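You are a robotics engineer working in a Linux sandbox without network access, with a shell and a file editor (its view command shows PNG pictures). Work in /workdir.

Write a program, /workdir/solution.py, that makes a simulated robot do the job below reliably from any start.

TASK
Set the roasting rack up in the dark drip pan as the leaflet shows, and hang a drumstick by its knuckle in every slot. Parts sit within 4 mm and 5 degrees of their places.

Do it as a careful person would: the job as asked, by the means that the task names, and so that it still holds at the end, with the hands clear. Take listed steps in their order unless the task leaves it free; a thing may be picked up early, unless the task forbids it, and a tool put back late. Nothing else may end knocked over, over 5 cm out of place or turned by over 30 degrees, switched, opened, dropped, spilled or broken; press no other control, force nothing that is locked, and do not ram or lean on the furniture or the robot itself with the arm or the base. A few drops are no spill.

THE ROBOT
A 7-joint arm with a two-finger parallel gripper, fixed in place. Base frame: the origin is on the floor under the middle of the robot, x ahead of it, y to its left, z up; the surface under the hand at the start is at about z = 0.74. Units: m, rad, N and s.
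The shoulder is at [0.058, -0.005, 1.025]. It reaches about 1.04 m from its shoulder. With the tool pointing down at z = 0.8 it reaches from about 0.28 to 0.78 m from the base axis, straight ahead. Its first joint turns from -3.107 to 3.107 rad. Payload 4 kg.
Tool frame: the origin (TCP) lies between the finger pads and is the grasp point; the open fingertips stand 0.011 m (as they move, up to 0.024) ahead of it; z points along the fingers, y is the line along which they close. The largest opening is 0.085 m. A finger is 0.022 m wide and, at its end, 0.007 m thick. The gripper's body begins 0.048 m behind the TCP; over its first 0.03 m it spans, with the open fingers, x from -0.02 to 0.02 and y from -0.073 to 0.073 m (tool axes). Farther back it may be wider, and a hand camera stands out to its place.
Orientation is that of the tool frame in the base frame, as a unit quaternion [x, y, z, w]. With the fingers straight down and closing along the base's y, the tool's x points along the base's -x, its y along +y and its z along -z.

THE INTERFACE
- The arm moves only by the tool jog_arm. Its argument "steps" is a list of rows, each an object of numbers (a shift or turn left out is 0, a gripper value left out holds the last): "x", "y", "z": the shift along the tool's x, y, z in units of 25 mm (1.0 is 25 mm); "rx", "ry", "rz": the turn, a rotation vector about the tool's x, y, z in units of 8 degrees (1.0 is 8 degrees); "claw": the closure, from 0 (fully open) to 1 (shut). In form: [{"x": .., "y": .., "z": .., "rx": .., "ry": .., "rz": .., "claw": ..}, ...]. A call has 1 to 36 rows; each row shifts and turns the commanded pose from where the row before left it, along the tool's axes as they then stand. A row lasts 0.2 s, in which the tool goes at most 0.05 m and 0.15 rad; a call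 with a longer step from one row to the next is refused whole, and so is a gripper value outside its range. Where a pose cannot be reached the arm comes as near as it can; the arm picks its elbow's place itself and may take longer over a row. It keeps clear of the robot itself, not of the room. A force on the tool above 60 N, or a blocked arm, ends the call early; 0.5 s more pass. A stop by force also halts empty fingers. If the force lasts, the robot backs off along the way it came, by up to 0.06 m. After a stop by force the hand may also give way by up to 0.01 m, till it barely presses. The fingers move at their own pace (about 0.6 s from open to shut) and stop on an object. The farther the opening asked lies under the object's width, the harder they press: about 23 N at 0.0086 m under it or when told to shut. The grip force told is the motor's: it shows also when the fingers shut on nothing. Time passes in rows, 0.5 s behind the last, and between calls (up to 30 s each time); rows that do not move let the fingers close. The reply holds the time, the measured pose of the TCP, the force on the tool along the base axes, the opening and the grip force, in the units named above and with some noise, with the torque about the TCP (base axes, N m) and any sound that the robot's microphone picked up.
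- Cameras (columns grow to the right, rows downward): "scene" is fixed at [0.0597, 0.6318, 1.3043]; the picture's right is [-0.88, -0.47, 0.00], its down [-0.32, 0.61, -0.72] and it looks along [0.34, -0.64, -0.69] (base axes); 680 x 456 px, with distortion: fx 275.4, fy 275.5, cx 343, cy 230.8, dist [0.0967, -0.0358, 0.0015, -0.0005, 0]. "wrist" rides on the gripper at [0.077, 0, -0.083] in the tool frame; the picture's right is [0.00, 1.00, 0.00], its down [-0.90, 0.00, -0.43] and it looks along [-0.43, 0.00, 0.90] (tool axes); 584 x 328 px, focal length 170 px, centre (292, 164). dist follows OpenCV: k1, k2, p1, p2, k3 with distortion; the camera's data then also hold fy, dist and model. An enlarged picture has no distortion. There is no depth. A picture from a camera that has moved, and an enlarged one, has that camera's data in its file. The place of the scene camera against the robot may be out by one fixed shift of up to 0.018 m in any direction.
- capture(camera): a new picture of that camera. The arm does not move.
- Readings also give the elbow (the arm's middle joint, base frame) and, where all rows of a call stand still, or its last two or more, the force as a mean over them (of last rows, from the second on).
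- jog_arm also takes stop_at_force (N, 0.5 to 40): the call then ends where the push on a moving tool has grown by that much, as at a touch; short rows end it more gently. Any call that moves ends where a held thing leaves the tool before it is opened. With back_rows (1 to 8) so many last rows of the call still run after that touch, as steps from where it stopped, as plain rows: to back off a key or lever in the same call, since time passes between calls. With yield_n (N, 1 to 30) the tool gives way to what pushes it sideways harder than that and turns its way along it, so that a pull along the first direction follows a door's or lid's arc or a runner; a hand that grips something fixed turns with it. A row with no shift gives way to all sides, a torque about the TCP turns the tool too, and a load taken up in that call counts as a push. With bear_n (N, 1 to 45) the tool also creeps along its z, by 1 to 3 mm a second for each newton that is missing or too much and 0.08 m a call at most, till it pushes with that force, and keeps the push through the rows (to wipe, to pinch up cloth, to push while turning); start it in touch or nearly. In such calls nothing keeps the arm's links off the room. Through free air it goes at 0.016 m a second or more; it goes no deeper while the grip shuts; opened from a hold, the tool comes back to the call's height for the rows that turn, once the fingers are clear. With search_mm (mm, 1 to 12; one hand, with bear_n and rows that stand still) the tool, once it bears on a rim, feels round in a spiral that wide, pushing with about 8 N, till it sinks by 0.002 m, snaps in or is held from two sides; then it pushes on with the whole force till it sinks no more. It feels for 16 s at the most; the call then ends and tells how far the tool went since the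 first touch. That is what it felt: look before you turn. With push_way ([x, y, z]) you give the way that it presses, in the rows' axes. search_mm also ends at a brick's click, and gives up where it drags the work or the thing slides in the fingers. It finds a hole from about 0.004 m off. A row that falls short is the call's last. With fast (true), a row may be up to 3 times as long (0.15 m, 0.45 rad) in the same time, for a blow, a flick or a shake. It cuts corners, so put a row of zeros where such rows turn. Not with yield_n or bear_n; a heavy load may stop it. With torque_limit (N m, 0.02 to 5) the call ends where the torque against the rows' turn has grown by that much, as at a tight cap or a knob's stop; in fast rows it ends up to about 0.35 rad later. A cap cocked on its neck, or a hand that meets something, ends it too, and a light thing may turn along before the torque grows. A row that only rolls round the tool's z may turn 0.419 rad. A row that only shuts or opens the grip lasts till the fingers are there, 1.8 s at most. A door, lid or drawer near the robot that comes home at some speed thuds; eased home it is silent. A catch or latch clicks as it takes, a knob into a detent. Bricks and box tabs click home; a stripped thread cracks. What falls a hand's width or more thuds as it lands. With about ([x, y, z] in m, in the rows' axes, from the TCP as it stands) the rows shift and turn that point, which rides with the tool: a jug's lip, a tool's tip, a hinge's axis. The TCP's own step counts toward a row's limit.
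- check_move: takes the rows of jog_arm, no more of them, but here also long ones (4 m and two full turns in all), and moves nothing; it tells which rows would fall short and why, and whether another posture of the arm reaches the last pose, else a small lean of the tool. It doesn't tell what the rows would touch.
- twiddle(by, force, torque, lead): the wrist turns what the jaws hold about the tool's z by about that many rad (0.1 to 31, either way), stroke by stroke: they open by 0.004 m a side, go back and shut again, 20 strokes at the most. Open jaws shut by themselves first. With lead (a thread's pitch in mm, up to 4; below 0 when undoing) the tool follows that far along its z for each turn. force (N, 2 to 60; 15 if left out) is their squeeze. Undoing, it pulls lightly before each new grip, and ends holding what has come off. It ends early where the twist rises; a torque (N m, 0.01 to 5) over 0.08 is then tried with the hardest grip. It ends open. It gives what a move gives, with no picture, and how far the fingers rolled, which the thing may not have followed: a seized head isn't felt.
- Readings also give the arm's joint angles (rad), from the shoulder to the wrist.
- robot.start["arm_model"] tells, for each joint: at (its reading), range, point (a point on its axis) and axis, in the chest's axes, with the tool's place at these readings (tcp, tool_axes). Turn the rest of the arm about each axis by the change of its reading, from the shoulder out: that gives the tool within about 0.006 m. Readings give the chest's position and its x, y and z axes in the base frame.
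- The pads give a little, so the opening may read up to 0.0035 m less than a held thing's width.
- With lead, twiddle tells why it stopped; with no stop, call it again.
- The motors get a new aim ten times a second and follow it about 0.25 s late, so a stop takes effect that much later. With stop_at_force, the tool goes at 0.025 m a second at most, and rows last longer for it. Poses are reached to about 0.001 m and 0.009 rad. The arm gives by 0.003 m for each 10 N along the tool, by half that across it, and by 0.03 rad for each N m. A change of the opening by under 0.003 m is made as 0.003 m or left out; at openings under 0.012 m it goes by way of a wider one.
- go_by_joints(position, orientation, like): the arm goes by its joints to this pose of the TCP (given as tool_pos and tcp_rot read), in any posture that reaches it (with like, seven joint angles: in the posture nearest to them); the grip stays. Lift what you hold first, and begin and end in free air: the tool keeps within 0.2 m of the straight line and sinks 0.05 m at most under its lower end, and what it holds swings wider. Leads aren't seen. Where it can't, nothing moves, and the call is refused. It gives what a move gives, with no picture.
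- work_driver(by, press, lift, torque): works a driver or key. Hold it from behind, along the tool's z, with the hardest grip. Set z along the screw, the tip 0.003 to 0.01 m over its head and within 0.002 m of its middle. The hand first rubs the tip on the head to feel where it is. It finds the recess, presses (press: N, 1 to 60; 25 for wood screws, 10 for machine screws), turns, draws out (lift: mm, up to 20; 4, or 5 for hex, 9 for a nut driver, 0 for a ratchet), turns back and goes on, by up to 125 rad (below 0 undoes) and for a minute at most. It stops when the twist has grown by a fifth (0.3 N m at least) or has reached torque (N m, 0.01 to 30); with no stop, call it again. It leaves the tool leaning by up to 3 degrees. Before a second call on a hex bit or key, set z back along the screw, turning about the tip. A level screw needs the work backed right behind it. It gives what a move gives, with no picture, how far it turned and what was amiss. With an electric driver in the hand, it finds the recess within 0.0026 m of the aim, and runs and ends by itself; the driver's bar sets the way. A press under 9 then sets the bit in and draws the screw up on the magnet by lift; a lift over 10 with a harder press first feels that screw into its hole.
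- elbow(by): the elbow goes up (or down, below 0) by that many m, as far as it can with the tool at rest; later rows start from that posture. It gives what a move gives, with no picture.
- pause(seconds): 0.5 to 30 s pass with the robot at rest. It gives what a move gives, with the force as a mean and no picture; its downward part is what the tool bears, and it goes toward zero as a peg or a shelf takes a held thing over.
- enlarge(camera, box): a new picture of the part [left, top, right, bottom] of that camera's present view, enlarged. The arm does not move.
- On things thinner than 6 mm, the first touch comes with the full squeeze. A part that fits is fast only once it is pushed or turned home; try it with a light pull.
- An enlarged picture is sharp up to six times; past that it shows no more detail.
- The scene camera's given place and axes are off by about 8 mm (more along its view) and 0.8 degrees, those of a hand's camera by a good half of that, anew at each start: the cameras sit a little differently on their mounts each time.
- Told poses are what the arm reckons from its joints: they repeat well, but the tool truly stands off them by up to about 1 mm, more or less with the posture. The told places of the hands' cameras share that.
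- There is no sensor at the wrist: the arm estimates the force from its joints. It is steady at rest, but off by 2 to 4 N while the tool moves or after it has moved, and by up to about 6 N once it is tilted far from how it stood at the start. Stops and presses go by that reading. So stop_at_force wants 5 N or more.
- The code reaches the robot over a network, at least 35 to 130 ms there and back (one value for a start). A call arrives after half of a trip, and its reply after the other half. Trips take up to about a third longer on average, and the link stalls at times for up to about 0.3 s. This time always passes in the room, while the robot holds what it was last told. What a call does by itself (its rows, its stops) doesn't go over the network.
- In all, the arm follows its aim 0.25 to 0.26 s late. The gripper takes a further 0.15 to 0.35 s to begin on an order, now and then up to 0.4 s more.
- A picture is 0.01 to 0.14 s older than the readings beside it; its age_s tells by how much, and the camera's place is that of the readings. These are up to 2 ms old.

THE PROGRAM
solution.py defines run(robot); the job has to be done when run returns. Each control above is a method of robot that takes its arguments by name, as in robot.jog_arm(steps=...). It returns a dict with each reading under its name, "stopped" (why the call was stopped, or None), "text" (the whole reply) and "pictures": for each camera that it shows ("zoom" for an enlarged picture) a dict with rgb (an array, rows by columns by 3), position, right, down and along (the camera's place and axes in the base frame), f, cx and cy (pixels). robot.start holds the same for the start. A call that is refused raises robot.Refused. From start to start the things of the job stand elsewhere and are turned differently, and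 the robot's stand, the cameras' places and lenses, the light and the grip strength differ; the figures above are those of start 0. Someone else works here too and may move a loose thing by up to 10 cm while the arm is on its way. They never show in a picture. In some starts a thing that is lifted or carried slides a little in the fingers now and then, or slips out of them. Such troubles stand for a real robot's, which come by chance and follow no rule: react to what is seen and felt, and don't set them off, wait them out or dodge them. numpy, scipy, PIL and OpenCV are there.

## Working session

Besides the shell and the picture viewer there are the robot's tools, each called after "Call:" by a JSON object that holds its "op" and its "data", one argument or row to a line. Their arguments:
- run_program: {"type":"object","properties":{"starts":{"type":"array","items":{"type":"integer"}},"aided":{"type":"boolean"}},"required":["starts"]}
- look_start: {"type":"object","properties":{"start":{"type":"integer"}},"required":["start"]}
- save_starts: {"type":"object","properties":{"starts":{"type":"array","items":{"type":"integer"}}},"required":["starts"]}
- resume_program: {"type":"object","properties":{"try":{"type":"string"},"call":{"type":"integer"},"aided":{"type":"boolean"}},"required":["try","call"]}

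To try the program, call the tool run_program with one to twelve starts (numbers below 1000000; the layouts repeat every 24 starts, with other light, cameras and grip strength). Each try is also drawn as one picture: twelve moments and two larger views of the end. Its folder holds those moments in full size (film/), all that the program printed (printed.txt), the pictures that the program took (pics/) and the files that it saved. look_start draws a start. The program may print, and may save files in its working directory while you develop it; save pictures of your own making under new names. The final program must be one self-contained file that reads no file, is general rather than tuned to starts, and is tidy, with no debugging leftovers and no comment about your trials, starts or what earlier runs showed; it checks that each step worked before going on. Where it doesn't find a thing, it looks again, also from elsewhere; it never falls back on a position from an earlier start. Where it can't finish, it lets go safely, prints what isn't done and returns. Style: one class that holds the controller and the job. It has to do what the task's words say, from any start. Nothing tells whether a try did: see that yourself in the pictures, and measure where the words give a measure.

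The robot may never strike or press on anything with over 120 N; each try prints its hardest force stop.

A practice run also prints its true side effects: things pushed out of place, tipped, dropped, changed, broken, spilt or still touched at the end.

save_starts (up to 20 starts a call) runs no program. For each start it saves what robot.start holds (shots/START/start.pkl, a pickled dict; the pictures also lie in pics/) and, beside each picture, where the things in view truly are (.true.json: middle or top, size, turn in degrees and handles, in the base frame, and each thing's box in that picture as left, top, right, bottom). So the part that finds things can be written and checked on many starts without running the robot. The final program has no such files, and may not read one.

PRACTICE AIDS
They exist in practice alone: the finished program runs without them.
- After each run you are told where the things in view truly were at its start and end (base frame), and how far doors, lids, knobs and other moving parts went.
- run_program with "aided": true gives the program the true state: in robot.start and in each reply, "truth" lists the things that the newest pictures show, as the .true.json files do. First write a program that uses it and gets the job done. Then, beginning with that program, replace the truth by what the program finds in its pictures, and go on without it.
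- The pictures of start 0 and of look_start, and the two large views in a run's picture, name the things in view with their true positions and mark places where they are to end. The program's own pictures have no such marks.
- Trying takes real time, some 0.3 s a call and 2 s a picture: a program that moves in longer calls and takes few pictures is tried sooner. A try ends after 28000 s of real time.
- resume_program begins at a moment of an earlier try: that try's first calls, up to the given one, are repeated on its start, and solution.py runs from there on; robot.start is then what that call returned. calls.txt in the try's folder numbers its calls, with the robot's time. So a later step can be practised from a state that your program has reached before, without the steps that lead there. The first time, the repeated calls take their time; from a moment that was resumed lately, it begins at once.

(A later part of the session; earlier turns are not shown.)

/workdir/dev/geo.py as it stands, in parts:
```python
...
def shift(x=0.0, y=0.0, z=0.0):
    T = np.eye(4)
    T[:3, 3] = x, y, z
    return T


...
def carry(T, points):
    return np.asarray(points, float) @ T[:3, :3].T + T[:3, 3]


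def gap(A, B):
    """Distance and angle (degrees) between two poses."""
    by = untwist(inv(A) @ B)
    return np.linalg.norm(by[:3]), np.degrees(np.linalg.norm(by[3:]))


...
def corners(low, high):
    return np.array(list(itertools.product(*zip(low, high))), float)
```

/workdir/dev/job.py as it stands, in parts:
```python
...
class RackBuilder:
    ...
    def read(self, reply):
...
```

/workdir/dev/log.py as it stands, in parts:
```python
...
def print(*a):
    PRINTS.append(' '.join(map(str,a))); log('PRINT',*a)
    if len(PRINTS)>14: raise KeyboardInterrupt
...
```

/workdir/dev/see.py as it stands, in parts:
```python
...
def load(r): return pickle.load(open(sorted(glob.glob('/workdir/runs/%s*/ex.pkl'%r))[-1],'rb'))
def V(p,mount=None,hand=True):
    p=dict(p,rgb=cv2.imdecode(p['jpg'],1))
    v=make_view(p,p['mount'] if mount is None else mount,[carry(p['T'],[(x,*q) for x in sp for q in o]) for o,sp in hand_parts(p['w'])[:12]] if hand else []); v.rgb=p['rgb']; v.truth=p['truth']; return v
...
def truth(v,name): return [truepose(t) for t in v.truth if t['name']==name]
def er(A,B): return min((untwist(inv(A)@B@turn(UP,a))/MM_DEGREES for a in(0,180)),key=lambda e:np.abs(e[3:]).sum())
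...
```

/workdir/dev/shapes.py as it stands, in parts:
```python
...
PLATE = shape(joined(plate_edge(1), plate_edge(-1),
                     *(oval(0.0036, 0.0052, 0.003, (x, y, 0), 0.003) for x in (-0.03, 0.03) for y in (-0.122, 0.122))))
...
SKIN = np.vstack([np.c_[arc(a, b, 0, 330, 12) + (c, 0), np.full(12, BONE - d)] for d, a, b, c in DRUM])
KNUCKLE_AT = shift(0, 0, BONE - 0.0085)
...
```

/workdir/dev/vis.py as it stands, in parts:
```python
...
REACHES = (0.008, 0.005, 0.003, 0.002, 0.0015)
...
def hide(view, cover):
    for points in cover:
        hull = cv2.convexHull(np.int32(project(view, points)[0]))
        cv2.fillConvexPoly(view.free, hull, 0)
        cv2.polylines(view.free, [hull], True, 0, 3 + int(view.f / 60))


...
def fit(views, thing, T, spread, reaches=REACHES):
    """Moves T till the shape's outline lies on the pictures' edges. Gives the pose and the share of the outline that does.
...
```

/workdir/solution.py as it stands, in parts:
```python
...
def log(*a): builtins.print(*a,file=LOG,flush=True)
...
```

```bash
cd /workdir/dev; sed -n 401,800p job.py
```

```text
        for _ in range(3):
            expected = self.plate
            grasps = [expected @ turn(UP, yaw) @ PLATE_GRASP for yaw in (0, 180)]
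            grasp = max(grasps, key=lambda T: min(posture(self.arm, [moved(T, 0.13 * UP), T])[1], 0.3) + 0.1 * T[:3, 0] @ self.pan[:3, 1])
            self.plate = expected = grasp @ inv(PLATE_GRASP)
            self.travel(moved(grasp, 0.13 * UP), grasp)
            if not self.spot_plate(self.look()):
                raise RuntimeError("the plate isn't where it was")
            distance, angle = gap(self.plate, expected)
            if distance < 0.015 and angle < 8:
                break
        else:
            raise RuntimeError("the plate doesn't stay in place")
        grasp, self.way_out = self.plate @ PLATE_GRASP, moved(self.plate @ PLATE_GRASP, 0.07 * UP)
        self.go(moved(grasp, 0.04 * UP))
        self.go(grasp, stop_at_force=10)
        self.take(self.plate, PLATE.outline(UP)[0], 0, (0.009, 0.015))
        self.plate = None
        self.back_out()

    def seat_plate(self):
        pins = np.mean([carry(frame, (0, 0, 0.133))[1] for frame in self.frames.values()])
        for x, y in ((0, 0), (0, 0), (0, 0.003), (0, -0.003), (0.002, 0), (-0.002, 0)):
            seats = [self.pan @ shift(x, y + pins) @ PLATE_SEAT @ turn(UP, yaw) for yaw in (0, 180)]
            seat = max(seats, key=lambda T: min(posture(self.arm, [T @ PLATE_GRASP])[1], 0.3) + 0.1 * T[:3, 1] @ self.pan[:3, 1])
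            self.measure_plate()
            self.travel(moved(seat @ self.held.grasp, 0.05 * UP), seat @ self.held.grasp)
            self.measure_plate()
            down = seat @ self.held.grasp
            self.go(moved(down, 0.02 * UP))
            self.way_out = moved(down, 0.05 * UP)
            touched = self.jog(moved(down, 0.015 * UP), moved(down, -0.008 * UP), step=0.005, stop_at_force=10)
            self.measure_plate()
            plate = inv(seat) @ self.tool @ inv(self.held.grasp)
            if touched and carry(plate, corners(*PLATE_BOXES[0]))[:, 2].max() < 0.006:
                self.plate = seat
                self.release(0.03)
                self.back_out()
                return
            self.back_out()
        raise RuntimeError("the plate doesn't go onto the pins")

    def measure_plate(self):
        """Looks how the plate sits in the fingers."""
        plate = self.tool @ inv(self.held.grasp)
        slid = [plate @ shift(0, 0, 0.012 - drop) @ turn(X, pitch) @ shift(0, 0, -0.012) for drop in (0, 0.005) for pitch in (0, -4, 4, -9, 9)]
        plate, score = best_fit([self.look()], PLATE, slid, (1, 3, 3, 3, 1, 1))
        if score < 0.5:
            raise RuntimeError("the plate doesn't show in the fingers")
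        self.held.grasp = inv(plate) @ self.tool

    def check_plate(self):
        """Looks at the plate from both sides, and gives its shift and turn from its place on the pan."""
        views = []
        for yaw in (-70, 70):
            self.face(self.pan @ shift(0, 0, 0.06), 0.32, yaw, 30)
            hidden = [carry(self.plate, corners(*PLATE_BOXES[0]))] + [carry(T, SKIN) for T in self.room().sticks]
            views.append(self.look(carry(self.pan, corners((-0.085, -0.1425, 0), (0.085, 0.1425, 0.13)))))
        plate, score = fit(views, PLATE, self.plate, (3, 3, 3, 2, 2, 2))
        for view in views:
            hide(view, hidden)
        self.pan = fit_pan(views, self.pan)[0]
        off = untwist(inv(self.pan @ PLATE_SEAT) @ (plate if plate[:3, 1] @ self.pan[:3, 1] > 0 else plate @ turn(UP, 180)))
        if score < 0.5 or abs(off[2]) > 0.004 or np.degrees(np.abs(off[3:]).max()) > 2:
            raise RuntimeError("the plate doesn't sit on the frames")
        self.plate = self.pan @ PLATE_SEAT @ twist(off * (1, 1, 0, 0, 0, 1))
        return off

    def centre_plate(self):
        """Shifts the plate to the middle of the play that it has on the frames."""
        for leeway in (0.0012, 0.0016, 0.002, 0.003):
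            off = self.check_plate()
            if abs(off[1]) < leeway:
                return
            handle = self.plate @ shift(0, 0, 0.008) @ turn(UP, 90)
            self.nudge(handle, moved(handle, -off[1] * self.plate[:3, 1]), 0.022, 0.008)
        raise RuntimeError("the plate doesn't stay in the middle")

    def nudge(self, tips, goal, opening, pinch):
        """Pinches from above, across the y of a pose, what stands there between the fingertips, and brings it to a goal."""
        grasps = [shift(0, 0, finger_tip(pinch)) @ pose((0, 0, 0), -UP, way * X) for way in (1, -1)]
        grasp = max(grasps, key=lambda T: posture(self.arm, [moved(tips @ T, 0.04 * UP), tips @ T, goal @ T])[1])
        self.grip(opening)
        self.travel(moved(tips @ grasp, 0.04 * UP), tips @ grasp, goal @ grasp)
        self.way_out = self.tool
        self.go(moved(tips @ grasp, 0.02 * UP))
        self.go(tips @ grasp, step=0.01, stop_at_force=6)
        self.grip(pinch)
        self.jog(goal @ grasp, step=0.003)
        self.grip(opening)
        self.way_out = moved(self.tool, 0.04 * UP)
        self.back_out()

    # ------------------------------------------------------------ the drumsticks

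    def fill(self, side):
        """Hangs a drumstick in each slot of a side, and sets the knuckles right."""
        for _ in range(3):
            for y in SLOTS:
                self.attempt("a drumstick", self.hang, side, y)
            self.attempt("setting the knuckles right", self.dress, side)
            if all((side, y) in self.hung for y in SLOTS):
                return

    def hang(self, side, y):
        if (side, y) in self.hung:
            return
        self.pick_stick(side)
        outward = side * self.plate[:3, 0]
        down = self.plan_hang(side, y)
        self.travel(moved(down, 0.06 * outward + 0.015 * UP), down)
        view = self.look()
        self.measure_stick(view)
        hide(view, [carry(self.tool @ inv(self.held.grasp), SKIN)])
        if not self.follow_plate(view):
            raise RuntimeError("the plate isn't where it was")
        down, grasp = self.plan_hang(side, y), self.held.grasp
        self.go(moved(down, 0.04 * outward + 0.005 * UP))
        self.way_out = moved(down, 0.06 * outward + 0.005 * UP)
        self.go(moved(down, 0.005 * UP), step=0.01, stop_at_force=7)
        self.measure_stick(self.look())
        slid = (self.tool @ inv(self.held.grasp) @ KNUCKLE_AT - self.tool @ inv(grasp) @ KNUCKLE_AT)[:3, 3]
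        if np.linalg.norm(slid) > 0.008:
            raise RuntimeError("it slid in the fingers")
        self.go(moved(down, (0.001 - slid[2]) * UP))
        self.release(0.051)
        self.way_out = self.tool @ shift(0, 0, -0.06)
        self.back_out()
        knuckle = self.find_knuckle(self.look(), side, y)
        if knuckle is not None:
            self.hung[side, y] = knuckle
        else:
            self.inspect()
        if (side, y) not in self.hung:
            raise RuntimeError("it doesn't hang in its slot")

    def pick_stick(self, side):
        """Takes a drumstick by its belly and lifts it, with the camera over its knuckle if there is room."""
        self.grip(0.058)
        plan = self.plan_pick(side)
        for _ in range(4):
            if plan is None:
                for x in (side * 0.22, -side * 0.22, 0):
                    for view in self.views(self.board @ shift(x), 0.34):
                        self.spot_sticks(view)
                        plan = self.plan_pick(side)
                        if plan:
                            break
                    if plan:
                        break
                else:
                    raise RuntimeError("no drumstick is in reach")
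            expected = plan[1]
            self.travel(moved(expected, 0.08 * UP), expected)
            self.spot_sticks(self.look())
            plan = self.plan_pick(side, near=expected)
            if plan and gap(plan[1], expected)[0] < 0.015 and gap(plan[1], expected)[1] < 15:
                break
        else:
            raise RuntimeError("the drumsticks don't stay in place")
        stick, down = plan
        self.way_out = moved(down, 0.08 * UP)
        self.go(moved(down, 0.04 * UP))
        self.go(down, step=0.02, stop_at_force=10)
        self.take(stick, SKIN, 0.0365, (0.0385, 0.048))
        self.lying = [T for T in self.lying if T is not stick]
        self.back_out()
        self.measure_stick(self.look())

    def plan_pick(self, side, near=None):
        """The lying drumstick that is best to take next and the tool's pose on it, or None."""
        def rank(stick):
            x, y, _ = carry(inv(self.pan), stick[:3, 3])
            return near is None or gap(stick, near)[0] > 0.03, x * side < 0, -y

        hand = hand_points(0.058)
        handy = [(0, pitch, roll) for roll in (0, 10, -10) for pitch in ((8, 4, 0) if side > 0 else (4, 0))]
        makeshift = list(itertools.product((0, 180), (0, -15, -30, -45), (0, 20, -20, 40, -40)))
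        for options, stick in itertools.product((handy, makeshift), sorted(self.lying, key=rank)):
            room = self.room(without=stick)
            for flip, pitch, roll in options:
                down = stick @ turn(UP, roll) @ turn(Y, flip) @ turn(X, pitch) @ STICK_GRASP
                way = [moved(down, height * UP) for height in (0.08, 0.05, 0.025, 0)]
                if (clearance(room, swept(hand[hand[:, 2] < -0.03], way)) > 0.008 and clearance(room, swept(hand, way)) > 0.001
                        and posture(self.arm, way[::3])[1] > 0.1):
                    return stick, down
        return None

    def measure_stick(self, view):
        """Looks how the drumstick sits in the fingers."""
        stick = self.tool @ inv(self.held.grasp)
        slid = [stick @ shift(0, -abs(pitch) / 6000) @ turn(X, pitch) for pitch in range(-56, 57, 8)]
        stick, score = best_fit([view], STICK, slid, (1, 1.5, 2, 6, 1.5, 2), (0.006, 0.004, 0.003, 0.002, 0.0015))
        if score < 0.5:
            raise RuntimeError("the drumstick doesn't show in the fingers")
        self.held.grasp = inv(stick) @ self.tool

    def plan_hang(self, side, y):
        """The tool's pose that sets the held knuckle on a slot, as upright as leaves room for the fingers to open."""
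        room, open_room, hand = self.room(), self.room(without=self.plate), hand_points(0.051)
        outward, plans = side * self.plate[:3, 0], []
        for tilt, roll, lean in itertools.product((10, 13, 16, 19, 22, 26), range(-20, 51, 10), (0, -3, 3)):
            slot = self.plate @ shift(side * (KNUCKLE_X + 0.002 - tilt / 4000), y, KNUCKLE_Z) @ turn(X, lean) @ turn(UP, -90 * side)
            stick = slot @ turn(X, tilt) @ turn(UP, -side * roll) @ inv(KNUCKLE_AT)
            down = stick @ self.held.grasp
            margin = posture(self.arm, [moved(down, 0.06 * outward + 0.015 * UP), down])[1]
            if margin > 0.08:
                points = swept(hand, [down, moved(down, 0.03 * outward)])
                free = min(clearance(SimpleNamespace(boxes=room.boxes, sticks=self.lying), points), clearance(room, points) + 0.002,
                           clearance(open_room, swept(SKIN, [stick, moved(stick, 0.015 * outward)])))
                if free > 0.0015:
                    ease = 1000 * min(free, 0.004) + 20 * min(margin, 0.22) - 0.3 * tilt - 0.02 * abs(roll) - 0.15 * abs(lean)
                    plans.append((ease + 0.5 * (gap(down, self.tool)[1] < 2), down))
        if not plans:
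            raise RuntimeError("it can't be hung as it is held")
        return max(plans, key=lambda plan: plan[0])[1]

    def free_place(self):
        """The tool's pose that lays the held drumstick on the board, clear of the rest and with its knuckle to the pan."""
        room, hand, plans = self.room(), hand_points(0.058), []
        others = SimpleNamespace(boxes=room.boxes[1:], sticks=room.sticks)
        for side, x, y, flip in itertools.product((-1, 1), (0.215, 0.3), np.arange(-0.11, 0.111, 0.01), (0, 180)):
            stick = self.board @ shift(side * x, y) @ turn(UP, -90 * side) @ LYING @ turn(UP, flip)
            down = stick @ self.held.grasp
            if down[2, 2] < -0.3:
                free = min(clearance(others, carry(stick, SKIN)), 0.02)
                plans.append((free - 0.02 * gap(stick, self.held.home)[0], down))
        for _, down in sorted(plans, key=lambda plan: -plan[0]):
            way = [moved(down, 0.06 * UP), down]
            if posture(self.arm, way)[1] > 0.08 and clearance(others, swept(hand, way)) > 0.001:
                return down
        return self.held.home @ STICK_GRASP

    def find_knuckle(self, view, side, y):
        """The pose, in the plate's axes, of the knuckle that a view shows on a slot, or None."""
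        guesses = [self.plate @ shift(side * x, y, KNUCKLE_Z) @ turn(UP, yaw)
                   for x in np.arange(0.028, 0.053, 0.004) for yaw in (0, 45, 90, 135)]
        knuckle, score = best_fit([view], KNUCKLE, guesses, (2, 2, 0, 0, 0, 20), REACHES[2:])
        top = np.c_[arc(0.006, 0.004, 0, 315, 8), np.full(8, 0.005)]
        return inv(self.plate) @ knuckle if score > 0.45 and is_flesh(view, carry(knuckle, top)) else None

    def inspect(self):
        """Looks from above which slots have a knuckle, and where. One that was there counts as gone once two views miss it."""
        found, looks = {}, 0
        for view in self.views(self.plate, 0.26, carry(self.plate, corners(*PLATE_BOXES[0])), yaw=80):
            if self.follow_plate(view):
                knuckles = {slot: self.find_knuckle(view, *slot) for slot in itertools.product((-1, 1), SLOTS) if slot not in found}
                found.update({slot: knuckle for slot, knuckle in knuckles.items() if knuckle is not None})
                looks += 1
                if looks == 2 or found.keys() >= self.hung.keys():
                    break
        if not looks:
            raise RuntimeError("the plate isn't in sight")
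        self.hung = found

    def dress(self, side):
        """Shifts and turns the knuckles of a side till they lie along their slots where the leaflet has them."""
        for leeway in (1, 1, 1, 1.5, 1.5, 2, 2):
            self.inspect()
            if not any([self.set_knuckle(side, y, leeway) for y in SLOTS if (side, y) in self.hung]):
                return
        raise RuntimeError("a knuckle doesn't stay in its place")

    def set_knuckle(self, side, y, leeway):
        """Sets a knuckle right by its flat sides, or first draws it off the handle. Tells whether it was astray."""
        knuckle, place = self.hung[side, y], shift(side * KNUCKLE_X, y, 0.002)
        yaw = (np.degrees(np.arctan2(knuckle[1, 0], knuckle[0, 0])) + 90 + 45 * side) % 180 - 90 - 45 * side
        if abs(knuckle[0, 3] - place[0, 3]) < 0.0014 * leeway and abs(yaw) < 2 + 1.3 * leeway:
            return False
        tips = shift(knuckle[0, 3], y, 0.002) @ turn(UP, yaw)
        fingers = carry(tips, corners((-0.011, -0.027, 0.006), (0.011, 0.027, 0.02)))
        if abs(y) > 0.05 or (side * fingers[:, 0]).min() > 0.007:
            self.nudge(self.plate @ tips, self.plate @ place, 0.028, 0.017)
        else:
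            self.nudge(self.plate @ shift(*tips[:3, 3]), self.plate @ place @ shift(side * 0.003), 0.037, 0.023)
        return True


def run(robot):
    RackBuilder(robot).build()
```

```bash
cd /workdir/dev; for f in mk.py log.py ed.py ev.sh end.py see.py off.py st.py kn.py inh.py cal.py; do echo "#### $f"; cat $f; done; ls ../runs; ls ../runs/021_start0 | head -20; df -h /workdir
```

```text
#### mk.py
# mk.py [log [RUN CALL CODE]]
import sys,pickle,glob
a=sys.argv[1:]; parts=['geo','shapes','vis','arm','job']+a[:1]
s=''.join(open('/workdir/dev/%s.py'%f).read().rstrip('\n').lstrip('\n')+'\n\n\n' for f in parts).rstrip('\n')+'\n'
if len(a)>1:
    st=pickle.load(open(sorted(glob.glob('/workdir/runs/%s*/ex.pkl'%a[1]))[-1],'rb'))['states']
    if int(a[2]) not in st: print('states',list(st))
    s+='RESUME=%r\n'%((st[int(a[2])],int(a[2]),a[3]),)
open('/workdir/solution.py','w').write(s); compile(s,'solution.py','exec'); print(len(s.splitlines()),'lines')
#### log.py


# ======================= DEV ONLY
import pickle,sys,time,traceback,builtins
LOG=open('log.txt','w'); np.set_printoptions(precision=1,suppress=True,linewidth=200)
def log(*a): builtins.print(*a,file=LOG,flush=True)
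PRINTS=[]
def print(*a):
    PRINTS.append(' '.join(map(str,a))); log('PRINT',*a)
    if len(PRINTS)>14: raise KeyboardInterrupt
def truepose(t):
    c=np.array(t['centre'],float); T=shift(*c)@turn(UP,t['yaw']); n=t['name']
    if 'drumstick' in n and 'leaf' not in n: return T@turn(X,t['tilt'])@shift(0,0,0.0615-BONE)
    return T@shift(0,0,-.015 if 'pan' in n else -.0665 if 'leg' in n else -.0095 if 'plate' in n else .015 if 'stand' in n else 0)
def er(A,B):
    return min((untwist(inv(A)@B@turn(UP,a))/MM_DEGREES for a in(0,180)),key=lambda e:np.abs(e[3:]).sum())
_fit,_best,_fitpan=fit,best_fit,fit_pan; DEPTH=[0]; J=[None]
NAMES={id(v):k for k,v in list(globals().items()) if isinstance(v,SimpleNamespace)}
TRUE={'RIM':'dark drip pan','STAND':'frame stand','FRAME':'steel leg frame','FRAME_END':'steel leg frame','PLATE':'slotted steel plate','STICK':'chicken drumstick','KNUCKLE':'chicken drumstick'}
def report(views,thing,T,s,extra=''):
    n=NAMES[id(thing)]; v=views[-1]; ts=[truepose(t)@(KNUCKLE_AT if n=='KNUCKLE' else np.eye(4)) for t in getattr(v,'truth',None) or [] if t['name']==TRUE[n]]
    if hasattr(v,'k'): J[0].fits.append((v.k,n,T,s))
    who=sys._getframe(2).f_code.co_name
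    if who in('spot_sticks','fit_pan') or (who=='find_knuckle' and s<.35): return
    log('    fit',getattr(v,'k','-'),n,who,'%.2f'%s,er(min(ts,key=lambda A:gap(A,T)[0]),T) if ts else T[:3,3]*1000,extra)
def fit(views,thing,T,*a):
    r=_fit(views,thing,T,*a)
    if not DEPTH[0]: report(views,thing,*r)
    return r
def best_fit(views,thing,*a):
    DEPTH[0]+=1; r=_best(views,thing,*a); DEPTH[0]-=1; report(views,thing,*r); return r
def fit_pan(views,guess,loose=0.):
    r=_fitpan(views,guess,loose); report(views,RIM,r[0],r[2],untwist(r[1])/MM_DEGREES if loose else ''); return r
class Dev(RackBuilder):
    def read(s,reply):
        s.truth=reply.get('truth') or getattr(s,'truth',None); s.clock=reply['clock']; s.force=reply.get('gripper_force')
        s.calls=getattr(s,'calls',0)+1
        if reply.get('stopped') or reply.get('sound'): log('    STOP',s.clock,reply.get('stopped'),reply.get('sound',''))
        return super().read(reply)
    def look(s,*a,**k):
        v=super().look(*a,**k); v.truth=s.robot.last.get('truth'); v.k=len(s.pics); p=dict(s.robot.last['pictures'].get('zoom') or s.robot.last['pictures']['wrist'])
        p['jpg']=cv2.imencode('.png',p.pop('rgb'))[1]; p.update(T=s.tool,w=s.width,truth=v.truth,mount=s.mount,who=sys._getframe(1).f_code.co_name,call=s.robot.n); s.pics.append(p)
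        if v.truth:
            for t in v.truth:
                same=[o for o in s.seen if o['name']==t['name']]
                if same and t['centre'][2]<.8 and not s.held and min(np.linalg.norm(np.subtract(o['centre'],t['centre'])) for o in same)>.012 and ('drumstick' not in t['name'] or len(same)>=8): log('    MOVED',t['name'],t['centre'],t['yaw'],t['tilt'])
            s.seen+=[t for t in v.truth if t not in s.seen]
        return v
    def spot_sticks(s,v):
        super().spot_sticks(v); ts=[truepose(t) for t in v.truth or [] if t['name']=='chicken drumstick' and t['centre'][2]<.81]
        log('    sticks',v.k,len(s.lying),'true',len(ts),[int(1000*min(gap(T,A)[0] for A in s.lying)) for T in ts] if s.lying else '')
    def inspect(s):
        super().inspect(); log('    knuckles',*['%d,%d:'%(a,b*1000)+'%.1f/%.0f'%(1000*abs(K[0,3]),(np.degrees(np.arctan2(K[1,0],K[0,0]))+45)%180-45) for (a,b),K in s.hung.items()])
    def take(s,*a):
        super().take(*a); log('    took w %.1f F %s'%(s.width*1000,s.force))
    def measure_stick(s,v):
        super().measure_stick(v); log('    inhand',untwist(STICK_GRASP@inv(s.held.grasp))/MM_DEGREES)
    def plan_hang(s,side,y):
        d=super().plan_hang(side,y); S=inv(s.plate)@d@inv(s.held.grasp); log('    plan tilt %.0f roll %.0f m %.2f'%(np.degrees(np.arccos(S[2,2])),np.degrees(np.arcsin(S[1,1])),posture(s.arm,[d])[1])); return d
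    def grip(s,w):
        super().grip(w)
        if sys._getframe(1).f_code.co_name=='nudge' and s.force>3: log('    pinch w %.1f F %s'%(s.width*1000,s.force))
    def check_plate(s):
        o=super().check_plate(); log('    plate off',o/MM_DEGREES); return o
def wrap(n):
    f=getattr(Dev,n)
    def g(s,*a,**k):
        log(n,[round(float(x),3) for x in a if isinstance(x,(int,float))],'t=%.0f call=%d'%(s.clock,s.robot.n)); 
        if n in('set_frame','set_plate','hang','dress','centre_plate'): s.states[s.robot.n]=pickle.dumps({k:getattr(s,k) for k in STATE})
        return f(s,*a,**k)
    setattr(Dev,n,g)
STATE='arm lens camera mount board pan stand plate spare_frames frames lying hung built'.split()
for n in 'survey set_frame pick_frame seat_frame set_plate pick_plate seat_plate hang dress nudge centre_plate put_down recover'.split(): wrap(n)
class Proxy:
    def __init__(s,r): s.r=r; s.n=0; s.start=r.start; s.Refused=r.Refused
    def __getattr__(s,n):
        def f(**k):
            s.n+=1
            try: s.last=getattr(s.r,n)(**k)
            except s.Refused as e: log('    REFUSED',n,str(e)[:40],np.round(J[0].joints,2).tolist(),np.round(k.get('like',0),2).tolist(),bool(J[0].held)); raise
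            return s.last
        return f
def run(robot):
    t=time.time(); s=Dev.__new__(Dev); J[0]=s; s.pics=[]; s.fits=[]; s.seen=[]; s.states={}
    try:
        if 'RESUME' in globals():
            s.robot=Proxy(robot); s.robot.n=RESUME[1]; s.held=s.way_out=None; s.built=True; s.__dict__.update(pickle.loads(RESUME[0])); s.read(robot.start); exec(RESUME[2])
        else: s.__init__(Proxy(robot)); s.build()
    except KeyboardInterrupt: pass
    except Exception: builtins.print(traceback.format_exc())
    finally:
        builtins.print(' | '.join(p.replace('Trouble with ','') for p in PRINTS)[:400])
        log('END t=%.0f calls=%d pics=%d real=%.0f cpu=%.0f'%(s.clock,s.robot.n,len(s.pics),time.time()-t,time.process_time()))
        pickle.dump(dict(pics=s.pics,fits=s.fits,states=s.states),open('ex.pkl','wb'))
#### ed.py
def sub(f,a,b,n=1):
    p='/workdir/dev/%s.py'%f; s=open(p).read()
    assert s.count(a)>=1,('missing',a[:60]); assert n!=1 or s.count(a)==1,('many',a[:60])
    open(p,'w').write(s.replace(a,b))
def method(f,name,new):
    """replace a def (any indent) by new text ('' deletes)"""
    import re
    p='/workdir/dev/%s.py'%f; s=open(p).read()
    m=re.search(r'^( *)def %s\('%name,s,re.M); ind=m.group(1)
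    e=re.search(r'\n+(?=^ {0,%d}\S)'%len(ind),s[m.end():],re.M); end=m.end()+e.start() if e else len(s)
    if new: s=s[:m.start()]+new.strip('\n')+s[end:]
    else: s=s[:m.start()]+s[end:].lstrip('\n')
    open(p,'w').write(s)
#### ev.sh
#!/bin/bash
# ev.sh RUNGLOB [maxlines]: events of dev runs
for d in /workdir/runs/$1*; do echo "== $(basename $d) $(tail -1 $d/log.txt | cut -c1-80)"; awk '/^[a-z_]+ \[/{ if($1!="recover"&&$1!="nudge"&&$1!="put_down")cur=$0} /PRINT|STOP|MOVED|REFUSED/{ if($0~/STOP/ && $0~/a touch|has grown|push on/) next; if(cur!=last){printf "\n%s: ",cur; last=cur}; s=$0; sub(/^ +/,"",s); sub(/; the commanded.*/,"",s); sub(/PRINT Trouble with [^:]*: /,"",s); sub(/stopped in row/,"row",s); sub(/chicken /,"",s); printf "%s | ",s}' $d/log.txt | cut -c1-230 | tail -n +2 | head -${2:-12}; echo; done
#### end.py
# end.py RUN... : final state in pan axes from the last pictures' truth
import sys; runs=sys.argv[1:]; __name__='x'; exec(open('/workdir/dev/see.py').read())
for r in runs:
  for d in sorted(glob.glob('/workdir/runs/%s*/'%r)):
    D=pickle.load(open(d+'ex.pkl','rb')); last={}
    if not D['pics'][-1]['truth']: continue
    for p in D['pics']:
        for n in {t['name'] for t in p['truth']}: last[n]=[t for t in p['truth'] if t['name']==n]
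    P=truepose(last['dark drip pan'][0]); c=lambda t:np.rint(1000*carry(inv(P),t['centre'])).astype(int)
    print(d.split('/')[-2],'plate',c(last['slotted steel plate'][0]),'frames',*[c(t) for t in last['steel leg frame']],'sticks',' '.join('%d/%d'%tuple(c(t)[:2])+('' if abs(c(t)[2]-82)<3 and t['tilt']<4 else '!z%d t%d'%(c(t)[2],t['tilt'])) for t in sorted(last['chicken drumstick'],key=lambda t:(c(t)[0]>0,-c(t)[1]))))
#### see.py
# see.py RUN cols scale k1 k2 ... : pictures of a dev run with their fits drawn
import pickle,sys,glob
for f in ('geo','shapes','vis','arm'): exec(open('/workdir/dev/%s.py'%f).read())
sys.path.insert(0,'/workdir/dev')
from mont import mont
np.set_printoptions(precision=2,suppress=True,linewidth=170)
def load(r): return pickle.load(open(sorted(glob.glob('/workdir/runs/%s*/ex.pkl'%r))[-1],'rb'))
def V(p,mount=None,hand=True):
    p=dict(p,rgb=cv2.imdecode(p['jpg'],1))
    v=make_view(p,p['mount'] if mount is None else mount,[carry(p['T'],[(x,*q) for x in sp for q in o]) for o,sp in hand_parts(p['w'])[:12]] if hand else []); v.rgb=p['rgb']; v.truth=p['truth']; return v
def draw(v,items,scale=1):
    im=cv2.resize(v.rgb,None,fx=scale,fy=scale,interpolation=cv2.INTER_CUBIC)
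    for k,(sh,T) in enumerate(items):
        p,_=sh.outline(carry(inv(T),v.pose[:3,3]))
        if len(p):
          for q in (project(v,carry(T,p))[0]+.5)*scale-.5:
            if np.abs(q).max()<5000: cv2.circle(im,tuple(np.int32(q*8).tolist()),7,((255,0,0),(0,0,255),(255,0,255))[k%3],-1,cv2.LINE_AA,3)
    return im
def truepose(t):
    c=np.array(t['centre'],float); T=shift(*c)@turn(UP,t['yaw']); n=t['name']
    if 'drumstick' in n and 'leaf' not in n: return T@turn(X,t['tilt'])@shift(0,0,0.0615-BONE)
    return T@shift(0,0,-.015 if 'pan' in n else -.0665 if 'leg' in n else -.0095 if 'plate' in n else .015 if 'stand' in n else 0)
def truth(v,name): return [truepose(t) for t in v.truth if t['name']==name]
def er(A,B): return min((untwist(inv(A)@B@turn(UP,a))/MM_DEGREES for a in(0,180)),key=lambda e:np.abs(e[3:]).sum())
if __name__=='__main__':
    ims=[]; D=None
    for k in sys.argv[4:]:
        if D is None or ':' in k: D=load(k.split(':')[0] if ':' in k else sys.argv[1])
        k=int(k.split(':')[-1]); im=draw(V(D['pics'][k]),[(globals()[n],T) for j,n,T,s in D['fits'] if j==k and s>.3],float(sys.argv[3]))
        cv2.putText(im,str(k),(4,16),0,.55,(255,255,0),2); ims.append(im)
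    mont(ims,'/workdir/m1.png',int(sys.argv[2]),1)
#### off.py
# offline: exec this; S(run, call) gives a RackBuilder with that saved state
__name__='x'; exec(open('/workdir/dev/see.py').read()); exec(open('/workdir/dev/job.py').read())
def S(D,call):
    s=RackBuilder.__new__(RackBuilder); s.__dict__.update(pickle.loads(D['states'][call])); s.held=None; s.tool=np.eye(4); s.width=.05; return s
#### st.py
exec(open('/workdir/dev/off.py').read())
def stats(run):
    D=load(run); pos=[];neg=[]
    for k,n,T,s in D['fits']:
        p=D['pics'][k]
        if n!='STICK' or abs(T[2,3]-.772)>.002 or s<.5: continue
        if not hasattr(stats,'k') or stats.k!=(run,k): stats.k=(run,k); stats.v=V(p)
        v=stats.v
        if shows(v,carry(T,SKIN))<.85: continue
        ts=[t for t in truth(v,'chicken drumstick') if gap(t,T)[0]<.015 and t[:3,2]@T[:3,2]>.95]
        c=colour_at(v,carry(T,np.outer(np.linspace(-.03,.02,7),UP))); kn=colour_at(v,carry(T@KNUCKLE_AT,np.outer(np.linspace(-.004,.004,3),UP)))
        (pos if ts else neg).append((k,s,*c,*kn,*(carry(inv(S(D,min(D['states'])).board),T[:3,3])[:2]*1000)))
    return np.array(pos),np.array(neg)
#### kn.py
exec(open('/workdir/dev/off.py').read())
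def test(run,tint,who=('inspect','views')):
    D=load(run); KNUCKLE.tint=tint; pos=[];neg=[]
    ks=sorted({k for k,n,T,s in D['fits'] if n=='KNUCKLE'})
    for k in ks:
        p=D['pics'][k]
        if (p['who']=='hang')!=(who=='hang'): continue
        v=V(p); P=[T for j,n,T,s in D['fits'] if j<=k and n=='PLATE'][-1]; TP=truth(v,'slotted steel plate')[0]
        if TP[:3,1]@P[:3,1]<0: TP=TP@turn(UP,180)
        tk=[inv(TP)@T@KNUCKLE_AT for T in truth(v,'chicken drumstick')]
        for side in(-1,1):
          for y in SLOTS:
            if who=='hang' and np.linalg.norm(carry(inv(P),p['T'][:3,3])[:2]-(side*.115,y))>.04: continue
            g=[P@shift(side*x,y,KNUCKLE_Z)@turn(UP,yaw) for x in np.arange(.028,.053,.004) for yaw in(0,45,90,135)]
            K,s=best_fit([v],KNUCKLE,g,(2,2,0,0,0,20),REACHES[2:])
            t=[T for T in tk if abs(T[1,3]-y)<.01 and abs(side*T[0,3]-.04)<.02 and T[2,3]>0]
            col=colour_at(v,carry(K,np.c_[arc(0.006,0.004,0,315,8),np.full(8,0.005)]))
            if t: e=er(t[0],inv(P)@K); pos.append((s,e[0],e[1],e[5],*col))
            else: neg.append((s,*col))
    pos,neg=np.array(pos),np.array(neg)
    print(run,tint,'pos',len(pos),'min',np.sort(pos[:,0])[:4],'sd',pos[:,1:4].std(0),'max',np.abs(pos[:,1:4]).max(0),'col',pos[:,4:].min(0),np.median(pos[:,4:],0),'| neg',neg[np.argsort(-neg[:,0])[:2]].ravel() if len(neg) else '')
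#### inh.py
exec(open('/workdir/dev/off.py').read())
def true_stick(p):
    v=V(p,hand=False); return min(truth(v,'chicken drumstick'),key=lambda T:gap(T,p['T'])[0])
def show(items,cols=3,box=(192,60,392,260),sc=2.6,fitted=None):
    ims=[]; C={}
    for r,k in items:
        if r not in C: C[r]=load(r)
        D=C[r]; p=D['pics'][k]; v=V(p)
        F=[T for j,n,T,s in D['fits'] if j==k and n=='STICK'][-1] if fitted is None else fitted(p)
        v.rgb=np.uint8(v.rgb*(.55+.45*v.free[...,None]))
        im=draw(v,[(STICK,F)],sc); x0,y0,x1,y1=(int(sc*b) for b in box); im=im[y0:y1,x0:x1].copy()
        cv2.putText(im,r[-2:]+':%d'%k,(4,16),0,.55,(255,255,0),2); ims.append(im)
    mont(ims,'/workdir/m1.png',cols,1)
def dataset():
    import os
    if os.path.exists('/tmp/inh.pkl'): return pickle.load(open('/tmp/inh.pkl','rb'))
    out=[]
    for r in ['021_start%d'%s for s in range(6)]+['018']:
        D=load(r); n=0
        for k,p in enumerate(D['pics']):
            if p['who'] in('pick_stick','hang') and .038<p['w']<.047 and n<26: out.append((r,k,p)); n+=1
    pickle.dump(out,open('/tmp/inh.pkl','wb')); return out
def evaluate(f,top=6):
    rows=[]; data=dataset()
    for r,k,p in data:
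        t=true_stick(p); T,s=f(p); G=inv(p['T']); a,b=G@t,G@T
        C=shift(0,0,BONE-.0615); e=1000*((b@C)[:3,3]-(a@C)[:3,3]); pit=lambda A:np.degrees(np.arctan2(A[2,2],A[0,2]))
        rows.append((*e,np.degrees(np.arccos(T[2,2])-np.arccos(t[2,2])),s,pit(b)))
    rows=np.array(rows); print(len(rows),'mean',rows[:,:5].mean(0),'sd',rows[:,:4].std(0),'min score',rows[:,4].min().round(2))
    for i in np.argsort(-np.linalg.norm(rows[:,:4],axis=1))[:top]: print('  ',data[i][0],data[i][1],rows[i].round(1))
    print('  pitches',np.sort(rows[:,5]).round()[[0,1,2,3,4,10,len(rows)//2,-10,-5,-4,-3,-2,-1]]); return rows
#### cal.py
exec(open('/workdir/dev/off.py').read())
import os
def surveys():
    if os.path.exists('/tmp/sv.pkl'): return pickle.load(open('/tmp/sv.pkl','rb'))
    out={}
    for r in ['021_start%d'%s for s in range(6)]+['018']:
        D=load(r); out[r]=[p for p in D['pics'][:34]]
    pickle.dump(out,open('/tmp/sv.pkl','wb')); return out
002_start0
003_start9
004_start9
005_start9
006_start9
007_start9
008_start9
009_start9
010_start9
011_start2
012_start0
012_start1
012_start4
013_start0
013_start1
013_start4
014_start1
015_start0
015_start4
015_start5
015_start6
015_start7
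016_start7
017_start7
018_start7
019_start7
020_start7
021_start0
021_start1
021_start2
021_start3
021_start4
021_start5
calls.txt
ex.pkl
film
film.png
log.txt
pics
printed.txt
solution.py
Filesystem      Size  Used Avail Use% Mounted on
/dev/vda        252G  5.0G   77G   7% /
```

```bash
cd /workdir/dev; cat > fp.py <<'E'
exec(open('/workdir/dev/off.py').read())
import os
def data():
    if os.path.exists('/tmp/fp.pkl'): return pickle.load(open('/tmp/fp.pkl','rb'))
    out=[]
    for r in ['021_start%d'%s for s in range(6)]:
        D=load(r); L=open('/workdir/runs/%s/log.txt'%r).read().splitlines()
        ks=[int(l.split()[1]) for l in L if 'PLATE follow_plate' in l]
        a=[k for k in ks if D['pics'][k]['who']=='hang'][:8]; b=[k for k in ks if D['pics'][k]['who']!='hang']
        b=b[::max(1,len(b)//14)]
        for k in a+b: out.append((r,k,D['pics'][k],[T for j,n,T,s in D['fits'] if j==k and n=='PLATE'][0]))
    pickle.dump(out,open('/tmp/fp.pkl','wb')); return out
def test(spread,reaches,hid):
    rows={}
    for r,k,p,P in data():
        v=V(p); TP=truth(v,'slotted steel plate')[0]
        S=truth(v,'chicken drumstick')
        if p['who']=='hang': hide(v,[carry(min(S,key=lambda T:gap(T,p['T'])[0]),SKIN)])
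        if hid: hide(v,[carry(T@KNUCKLE_AT,corners((-.012,-.012,-.004),(.012,.012,.004))) for T in S if T[2,3]>.8])
        T,s=fit([v],PLATE,P@shift(.001,-.001),spread,reaches)
        s2=max(fit([v],PLATE,P@shift(a,b),spread,reaches)[1] for a,b in((.03,0),(0,.03),(-.06,.02)))
        rows.setdefault((r[-1],p['who']=='hang'),[]).append((s,*er(TP,T)[[0,1,2,5]],s2))
    for k,a in rows.items(): a=np.array(a); print(k,len(a),'min %.2f'%a[:,0].min(),'mean',a[:,1:5].mean(0).round(1),'sd',a[:,1:5].std(0).round(1),'neg %.2f'%a[:,5].max())
if __name__!='y':
  for args in [((3,3,0,0,0,1),REACHES,0),((3,3,1,0,0,1),REACHES,1),((3,3,1,0,0,1),(.008,.005,.003,.003),1)]: print(args); test(*args)
E
python fp.py
```

```text
((3, 3, 0, 0, 0, 1), (0.008, 0.005, 0.003, 0.002, 0.0015), 0)
('0', True) 3 min 0.65 mean [ 0.3 -0.3  0.5 -0.3] sd [0.2 0.1 0.  0. ] neg 0.26
('0', False) 6 min 0.86 mean [ 0.1  0.4  0.5 -0.3] sd [0.3 0.1 0.  0. ] neg 0.17
('1', True) 8 min 0.48 mean [-0.2  0.1 -0.3 -0.1] sd [0.6 0.3 0.  0.3] neg 0.29
('1', False) 15 min 0.42 mean [-0.2  0.9  0.1  0.1] sd [0.5 0.2 0.5 0.2] neg 0.19
('2', True) 8 min 0.65 mean [ 0.3 -0.2  0.4 -0.2] sd [0.5 0.3 0.  0.1] neg 0.37
('2', False) 11 min 0.72 mean [-0.2  0.2  0.4 -0.2] sd [0.1 0.1 0.  0. ] neg 0.21
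('3', True) 7 min 0.59 mean [-0.  -1.3  0.3  0.1] sd [0.6 0.2 0.5 0.1] neg 0.28
('3', False) 15 min 0.82 mean [-0.6 -0.9  0.5  0.2] sd [0.1 0.1 0.2 0. ] neg 0.20
('4', True) 3 min 0.52 mean [ 0.8 -1.8  0.6  0.2] sd [0.8 0.7 0.  0.3] neg 0.34
('4', False) 7 min 0.61 mean [-0.6 -1.2  0.6  0.5] sd [0.1 0.2 0.  0. ] neg 0.21
('5', True) 8 min 0.51 mean [-0.6  0.4  0.6  0.4] sd [1.8 0.5 0.  0.2] neg 0.36
('5', False) 16 min 0.76 mean [-1.2 -0.1  0.6  0.3] sd [0.4 0.2 0.  0. ] neg 0.20
((3, 3, 1, 0, 0, 1), (0.008, 0.005, 0.003, 0.002, 0.0015), 1)
('0', True) 3 min 0.70 mean [ 0.2 -0.2  0.6 -0.4] sd [0.2 0.1 0.1 0. ] neg 0.27
('0', False) 6 min 0.94 mean [ 0.1  0.5  1.4 -0.3] sd [0.3 0.1 0.1 0. ] neg 0.19
('1', True) 8 min 0.57 mean [-0.9  0.3  0.3 -0. ] sd [0.8 0.3 0.3 0.1] neg 0.32
('1', False) 15 min 0.72 mean [-0.   0.9  2.4  0. ] sd [0.6 0.3 0.6 0.1] neg 0.19
('2', True) 8 min 0.67 mean [ 0.2 -0.1  0.5 -0.2] sd [0.3 0.2 0.2 0.1] neg 0.39
('2', False) 11 min 0.94 mean [-0.2  0.2  1.1 -0.2] sd [0.1 0.1 0.1 0. ] neg 0.23
('3', True) 7 min 0.62 mean [-0.7 -1.1  0.6  0.1] sd [0.2 0.2 0.5 0.1] neg 0.32
('3', False) 15 min 0.96 mean [-0.6 -0.8  1.3  0.2] sd [0.1 0.1 0.3 0. ] neg 0.21
('4', True) 3 min 0.57 mean [-0.7 -0.9  1.   0.3] sd [0.3 0.2 0.1 0.2] neg 0.35
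('4', False) 7 min 0.92 mean [-0.5 -1.2  2.1  0.5] sd [0.1 0.2 0.  0. ] neg 0.21
('5', True) 8 min 0.63 mean [0.  0.5 0.3 0.4] sd [1.1 0.6 0.4 0.2] neg 0.39
('5', False) 16 min 0.95 mean [-1.2  0.   1.2  0.3] sd [0.4 0.2 0.3 0. ] neg 0.21
((3, 3, 1, 0, 0, 1), (0.008, 0.005, 0.003, 0.003), 1)
('0', True) 3 min 0.68 mean [ 0.2 -0.3  0.5 -0.3] sd [0.1 0.1 0.  0. ] neg 0.34
('0', False) 6 min 0.97 mean [ 0.1  0.4  1.2 -0.4] sd [0.3 0.1 0.1 0. ] neg 0.24
('1', True) 8 min 0.60 mean [-1.   0.3  0.2 -0. ] sd [0.8 0.3 0.3 0.1] neg 0.45
('1', False) 15 min 0.82 mean [-0.   0.9  2.1  0. ] sd [0.5 0.3 0.7 0.1] neg 0.24
('2', True) 8 min 0.66 mean [ 0.3 -0.2  0.5 -0.2] sd [0.5 0.3 0.1 0.2] neg 0.44
('2', False) 11 min 0.95 mean [-0.2  0.1  1.  -0.2] sd [0.1 0.1 0.1 0. ] neg 0.27
('3', True) 7 min 0.59 mean [-0.6 -1.1  0.6  0.1] sd [0.3 0.2 0.5 0.1] neg 0.39
('3', False) 15 min 0.96 mean [-0.6 -0.8  1.2  0.2] sd [0.1 0.1 0.3 0. ] neg 0.28
('4', True) 3 min 0.55 mean [-0.4 -1.   1.   0.3] sd [0.4 0.2 0.1 0.2] neg 0.39
('4', False) 7 min 0.96 mean [-0.5 -1.2  1.8  0.5] sd [0.1 0.2 0.  0. ] neg 0.26
('5', True) 8 min 0.60 mean [-0.2  0.5  0.3  0.4] sd [1.  0.6 0.4 0.2] neg 0.42
('5', False) 16 min 0.96 mean [-1.2  0.   1.1  0.3] sd [0.4 0.2 0.3 0. ] neg 0.27
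```

```bash
cd /workdir/dev; grep -n -E "^dress|knuckles|pinch|^nudge|PRINT" ../runs/021_start1/log.txt | cut -c1-170 | head -70
```

```text
104:PRINT Trouble with a drumstick: the plate isn't where it was
112:    knuckles -1,84:38.2/105 -1,28:44.4/85 -1,-28:44.9/102
123:PRINT Trouble with a drumstick: the plate isn't where it was
134:    knuckles -1,-28:43.8/91 -1,84:38.0/123 -1,28:44.7/90
148:PRINT Trouble with a drumstick: it slid in the fingers
160:    knuckles -1,28:44.3/67 -1,-28:44.8/97
174:dress [-1.0] t=484 call=262
181:    knuckles -1,84:38.3/105 -1,28:44.6/85 -1,-28:44.8/101 -1,-84:33.5/94
182:nudge [0.028, 0.017] t=503 call=268
183:    pinch w 21.6 F 21.9
184:nudge [0.028, 0.017] t=522 call=276
185:    pinch w 22.1 F 24.3
186:nudge [0.028, 0.017] t=538 call=286
187:    pinch w 22.1 F 25.1
188:nudge [0.028, 0.017] t=555 call=296
189:    pinch w 22.1 F 25.0
199:    knuckles -1,-28:39.6/7 -1,-84:37.8/11 -1,84:40.0/-1 -1,28:37.3/-2
200:nudge [0.028, 0.017] t=587 call=310
201:    pinch w 21.6 F 24.5
202:nudge [0.028, 0.017] t=604 call=318
203:    pinch w 22.3 F 24.5
204:nudge [0.028, 0.017] t=615 call=326
205:    pinch w 22.1 F 25.0
214:    knuckles -1,84:35.2/2 -1,-28:35.9/-4 -1,-84:36.0/-12 -1,28:37.2/-0
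215:nudge [0.028, 0.017] t=641 call=340
216:    pinch w 22.1 F 25.0
217:nudge [0.028, 0.017] t=658 call=348
218:    pinch w 22.1 F 24.7
228:    knuckles -1,-28:33.8/-10 -1,-84:34.9/4 -1,84:36.2/14 -1,28:38.2/-12
229:nudge [0.028, 0.017] t=685 call=362
230:    pinch w 22.3 F 25.2
231:nudge [0.028, 0.017] t=702 call=370
232:    pinch w 22.3 F 25.1
233:nudge [0.028, 0.017] t=712 call=378
234:    pinch w 22.1 F 24.9
243:    knuckles -1,28:33.4/13 -1,-28:36.5/11 -1,-84:35.5/8 -1,84:34.5/-30
244:nudge [0.028, 0.017] t=738 call=392
245:    pinch w 22.3 F 24.9
246:nudge [0.028, 0.017] t=757 call=400
247:    pinch w 22.1 F 25.0
248:nudge [0.028, 0.017] t=766 call=408
249:    pinch w 22.1 F 25.0
250:nudge [0.028, 0.017] t=775 call=416
251:    pinch w 21.6 F 24.3
263:    knuckles -1,84:38.4/11 -1,28:38.9/-31 -1,-28:37.2/-4 -1,-84:36.5/0
264:nudge [0.028, 0.017] t=801 call=430
265:    pinch w 22.1 F 24.9
266:nudge [0.028, 0.017] t=818 call=438
267:    pinch w 21.6 F 25.0
277:    knuckles -1,-28:34.7/-4 -1,-84:34.7/-3 -1,28:34.4/20
278:nudge [0.028, 0.017] t=847 call=452
279:    pinch w 22.3 F 24.9
280:PRINT Trouble with setting the knuckles right: a knuckle doesn't stay in its place
288:    knuckles -1,28:35.1/13 -1,-28:34.9/1 -1,-84:34.8/3
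289:dress [-1.0] t=876 call=464
299:    knuckles -1,-28:34.4/-2 -1,-84:34.8/1 -1,84:35.6/-0 -1,28:35.5/3
300:nudge [0.028, 0.017] t=887 call=470
301:    pinch w 21.6 F 24.7
310:    knuckles -1,28:34.8/13 -1,-28:36.0/-3 -1,-84:34.9/-4 -1,84:35.2/18
311:nudge [0.028, 0.017] t=922 call=484
312:    pinch w 22.3 F 25.2
313:nudge [0.028, 0.017] t=940 call=492
314:    pinch w 21.6 F 20.9
315:nudge [0.028, 0.017] t=948 call=500
316:    pinch w 21.6 F 21.3
328:    knuckles -1,84:34.7/-14 -1,28:35.6/-2 -1,-28:37.6/3
329:nudge [0.028, 0.017] t=975 call=514
330:    pinch w 21.6 F 21.5
331:nudge [0.028, 0.017] t=994 call=522
332:    pinch w 22.1 F 25.2
```

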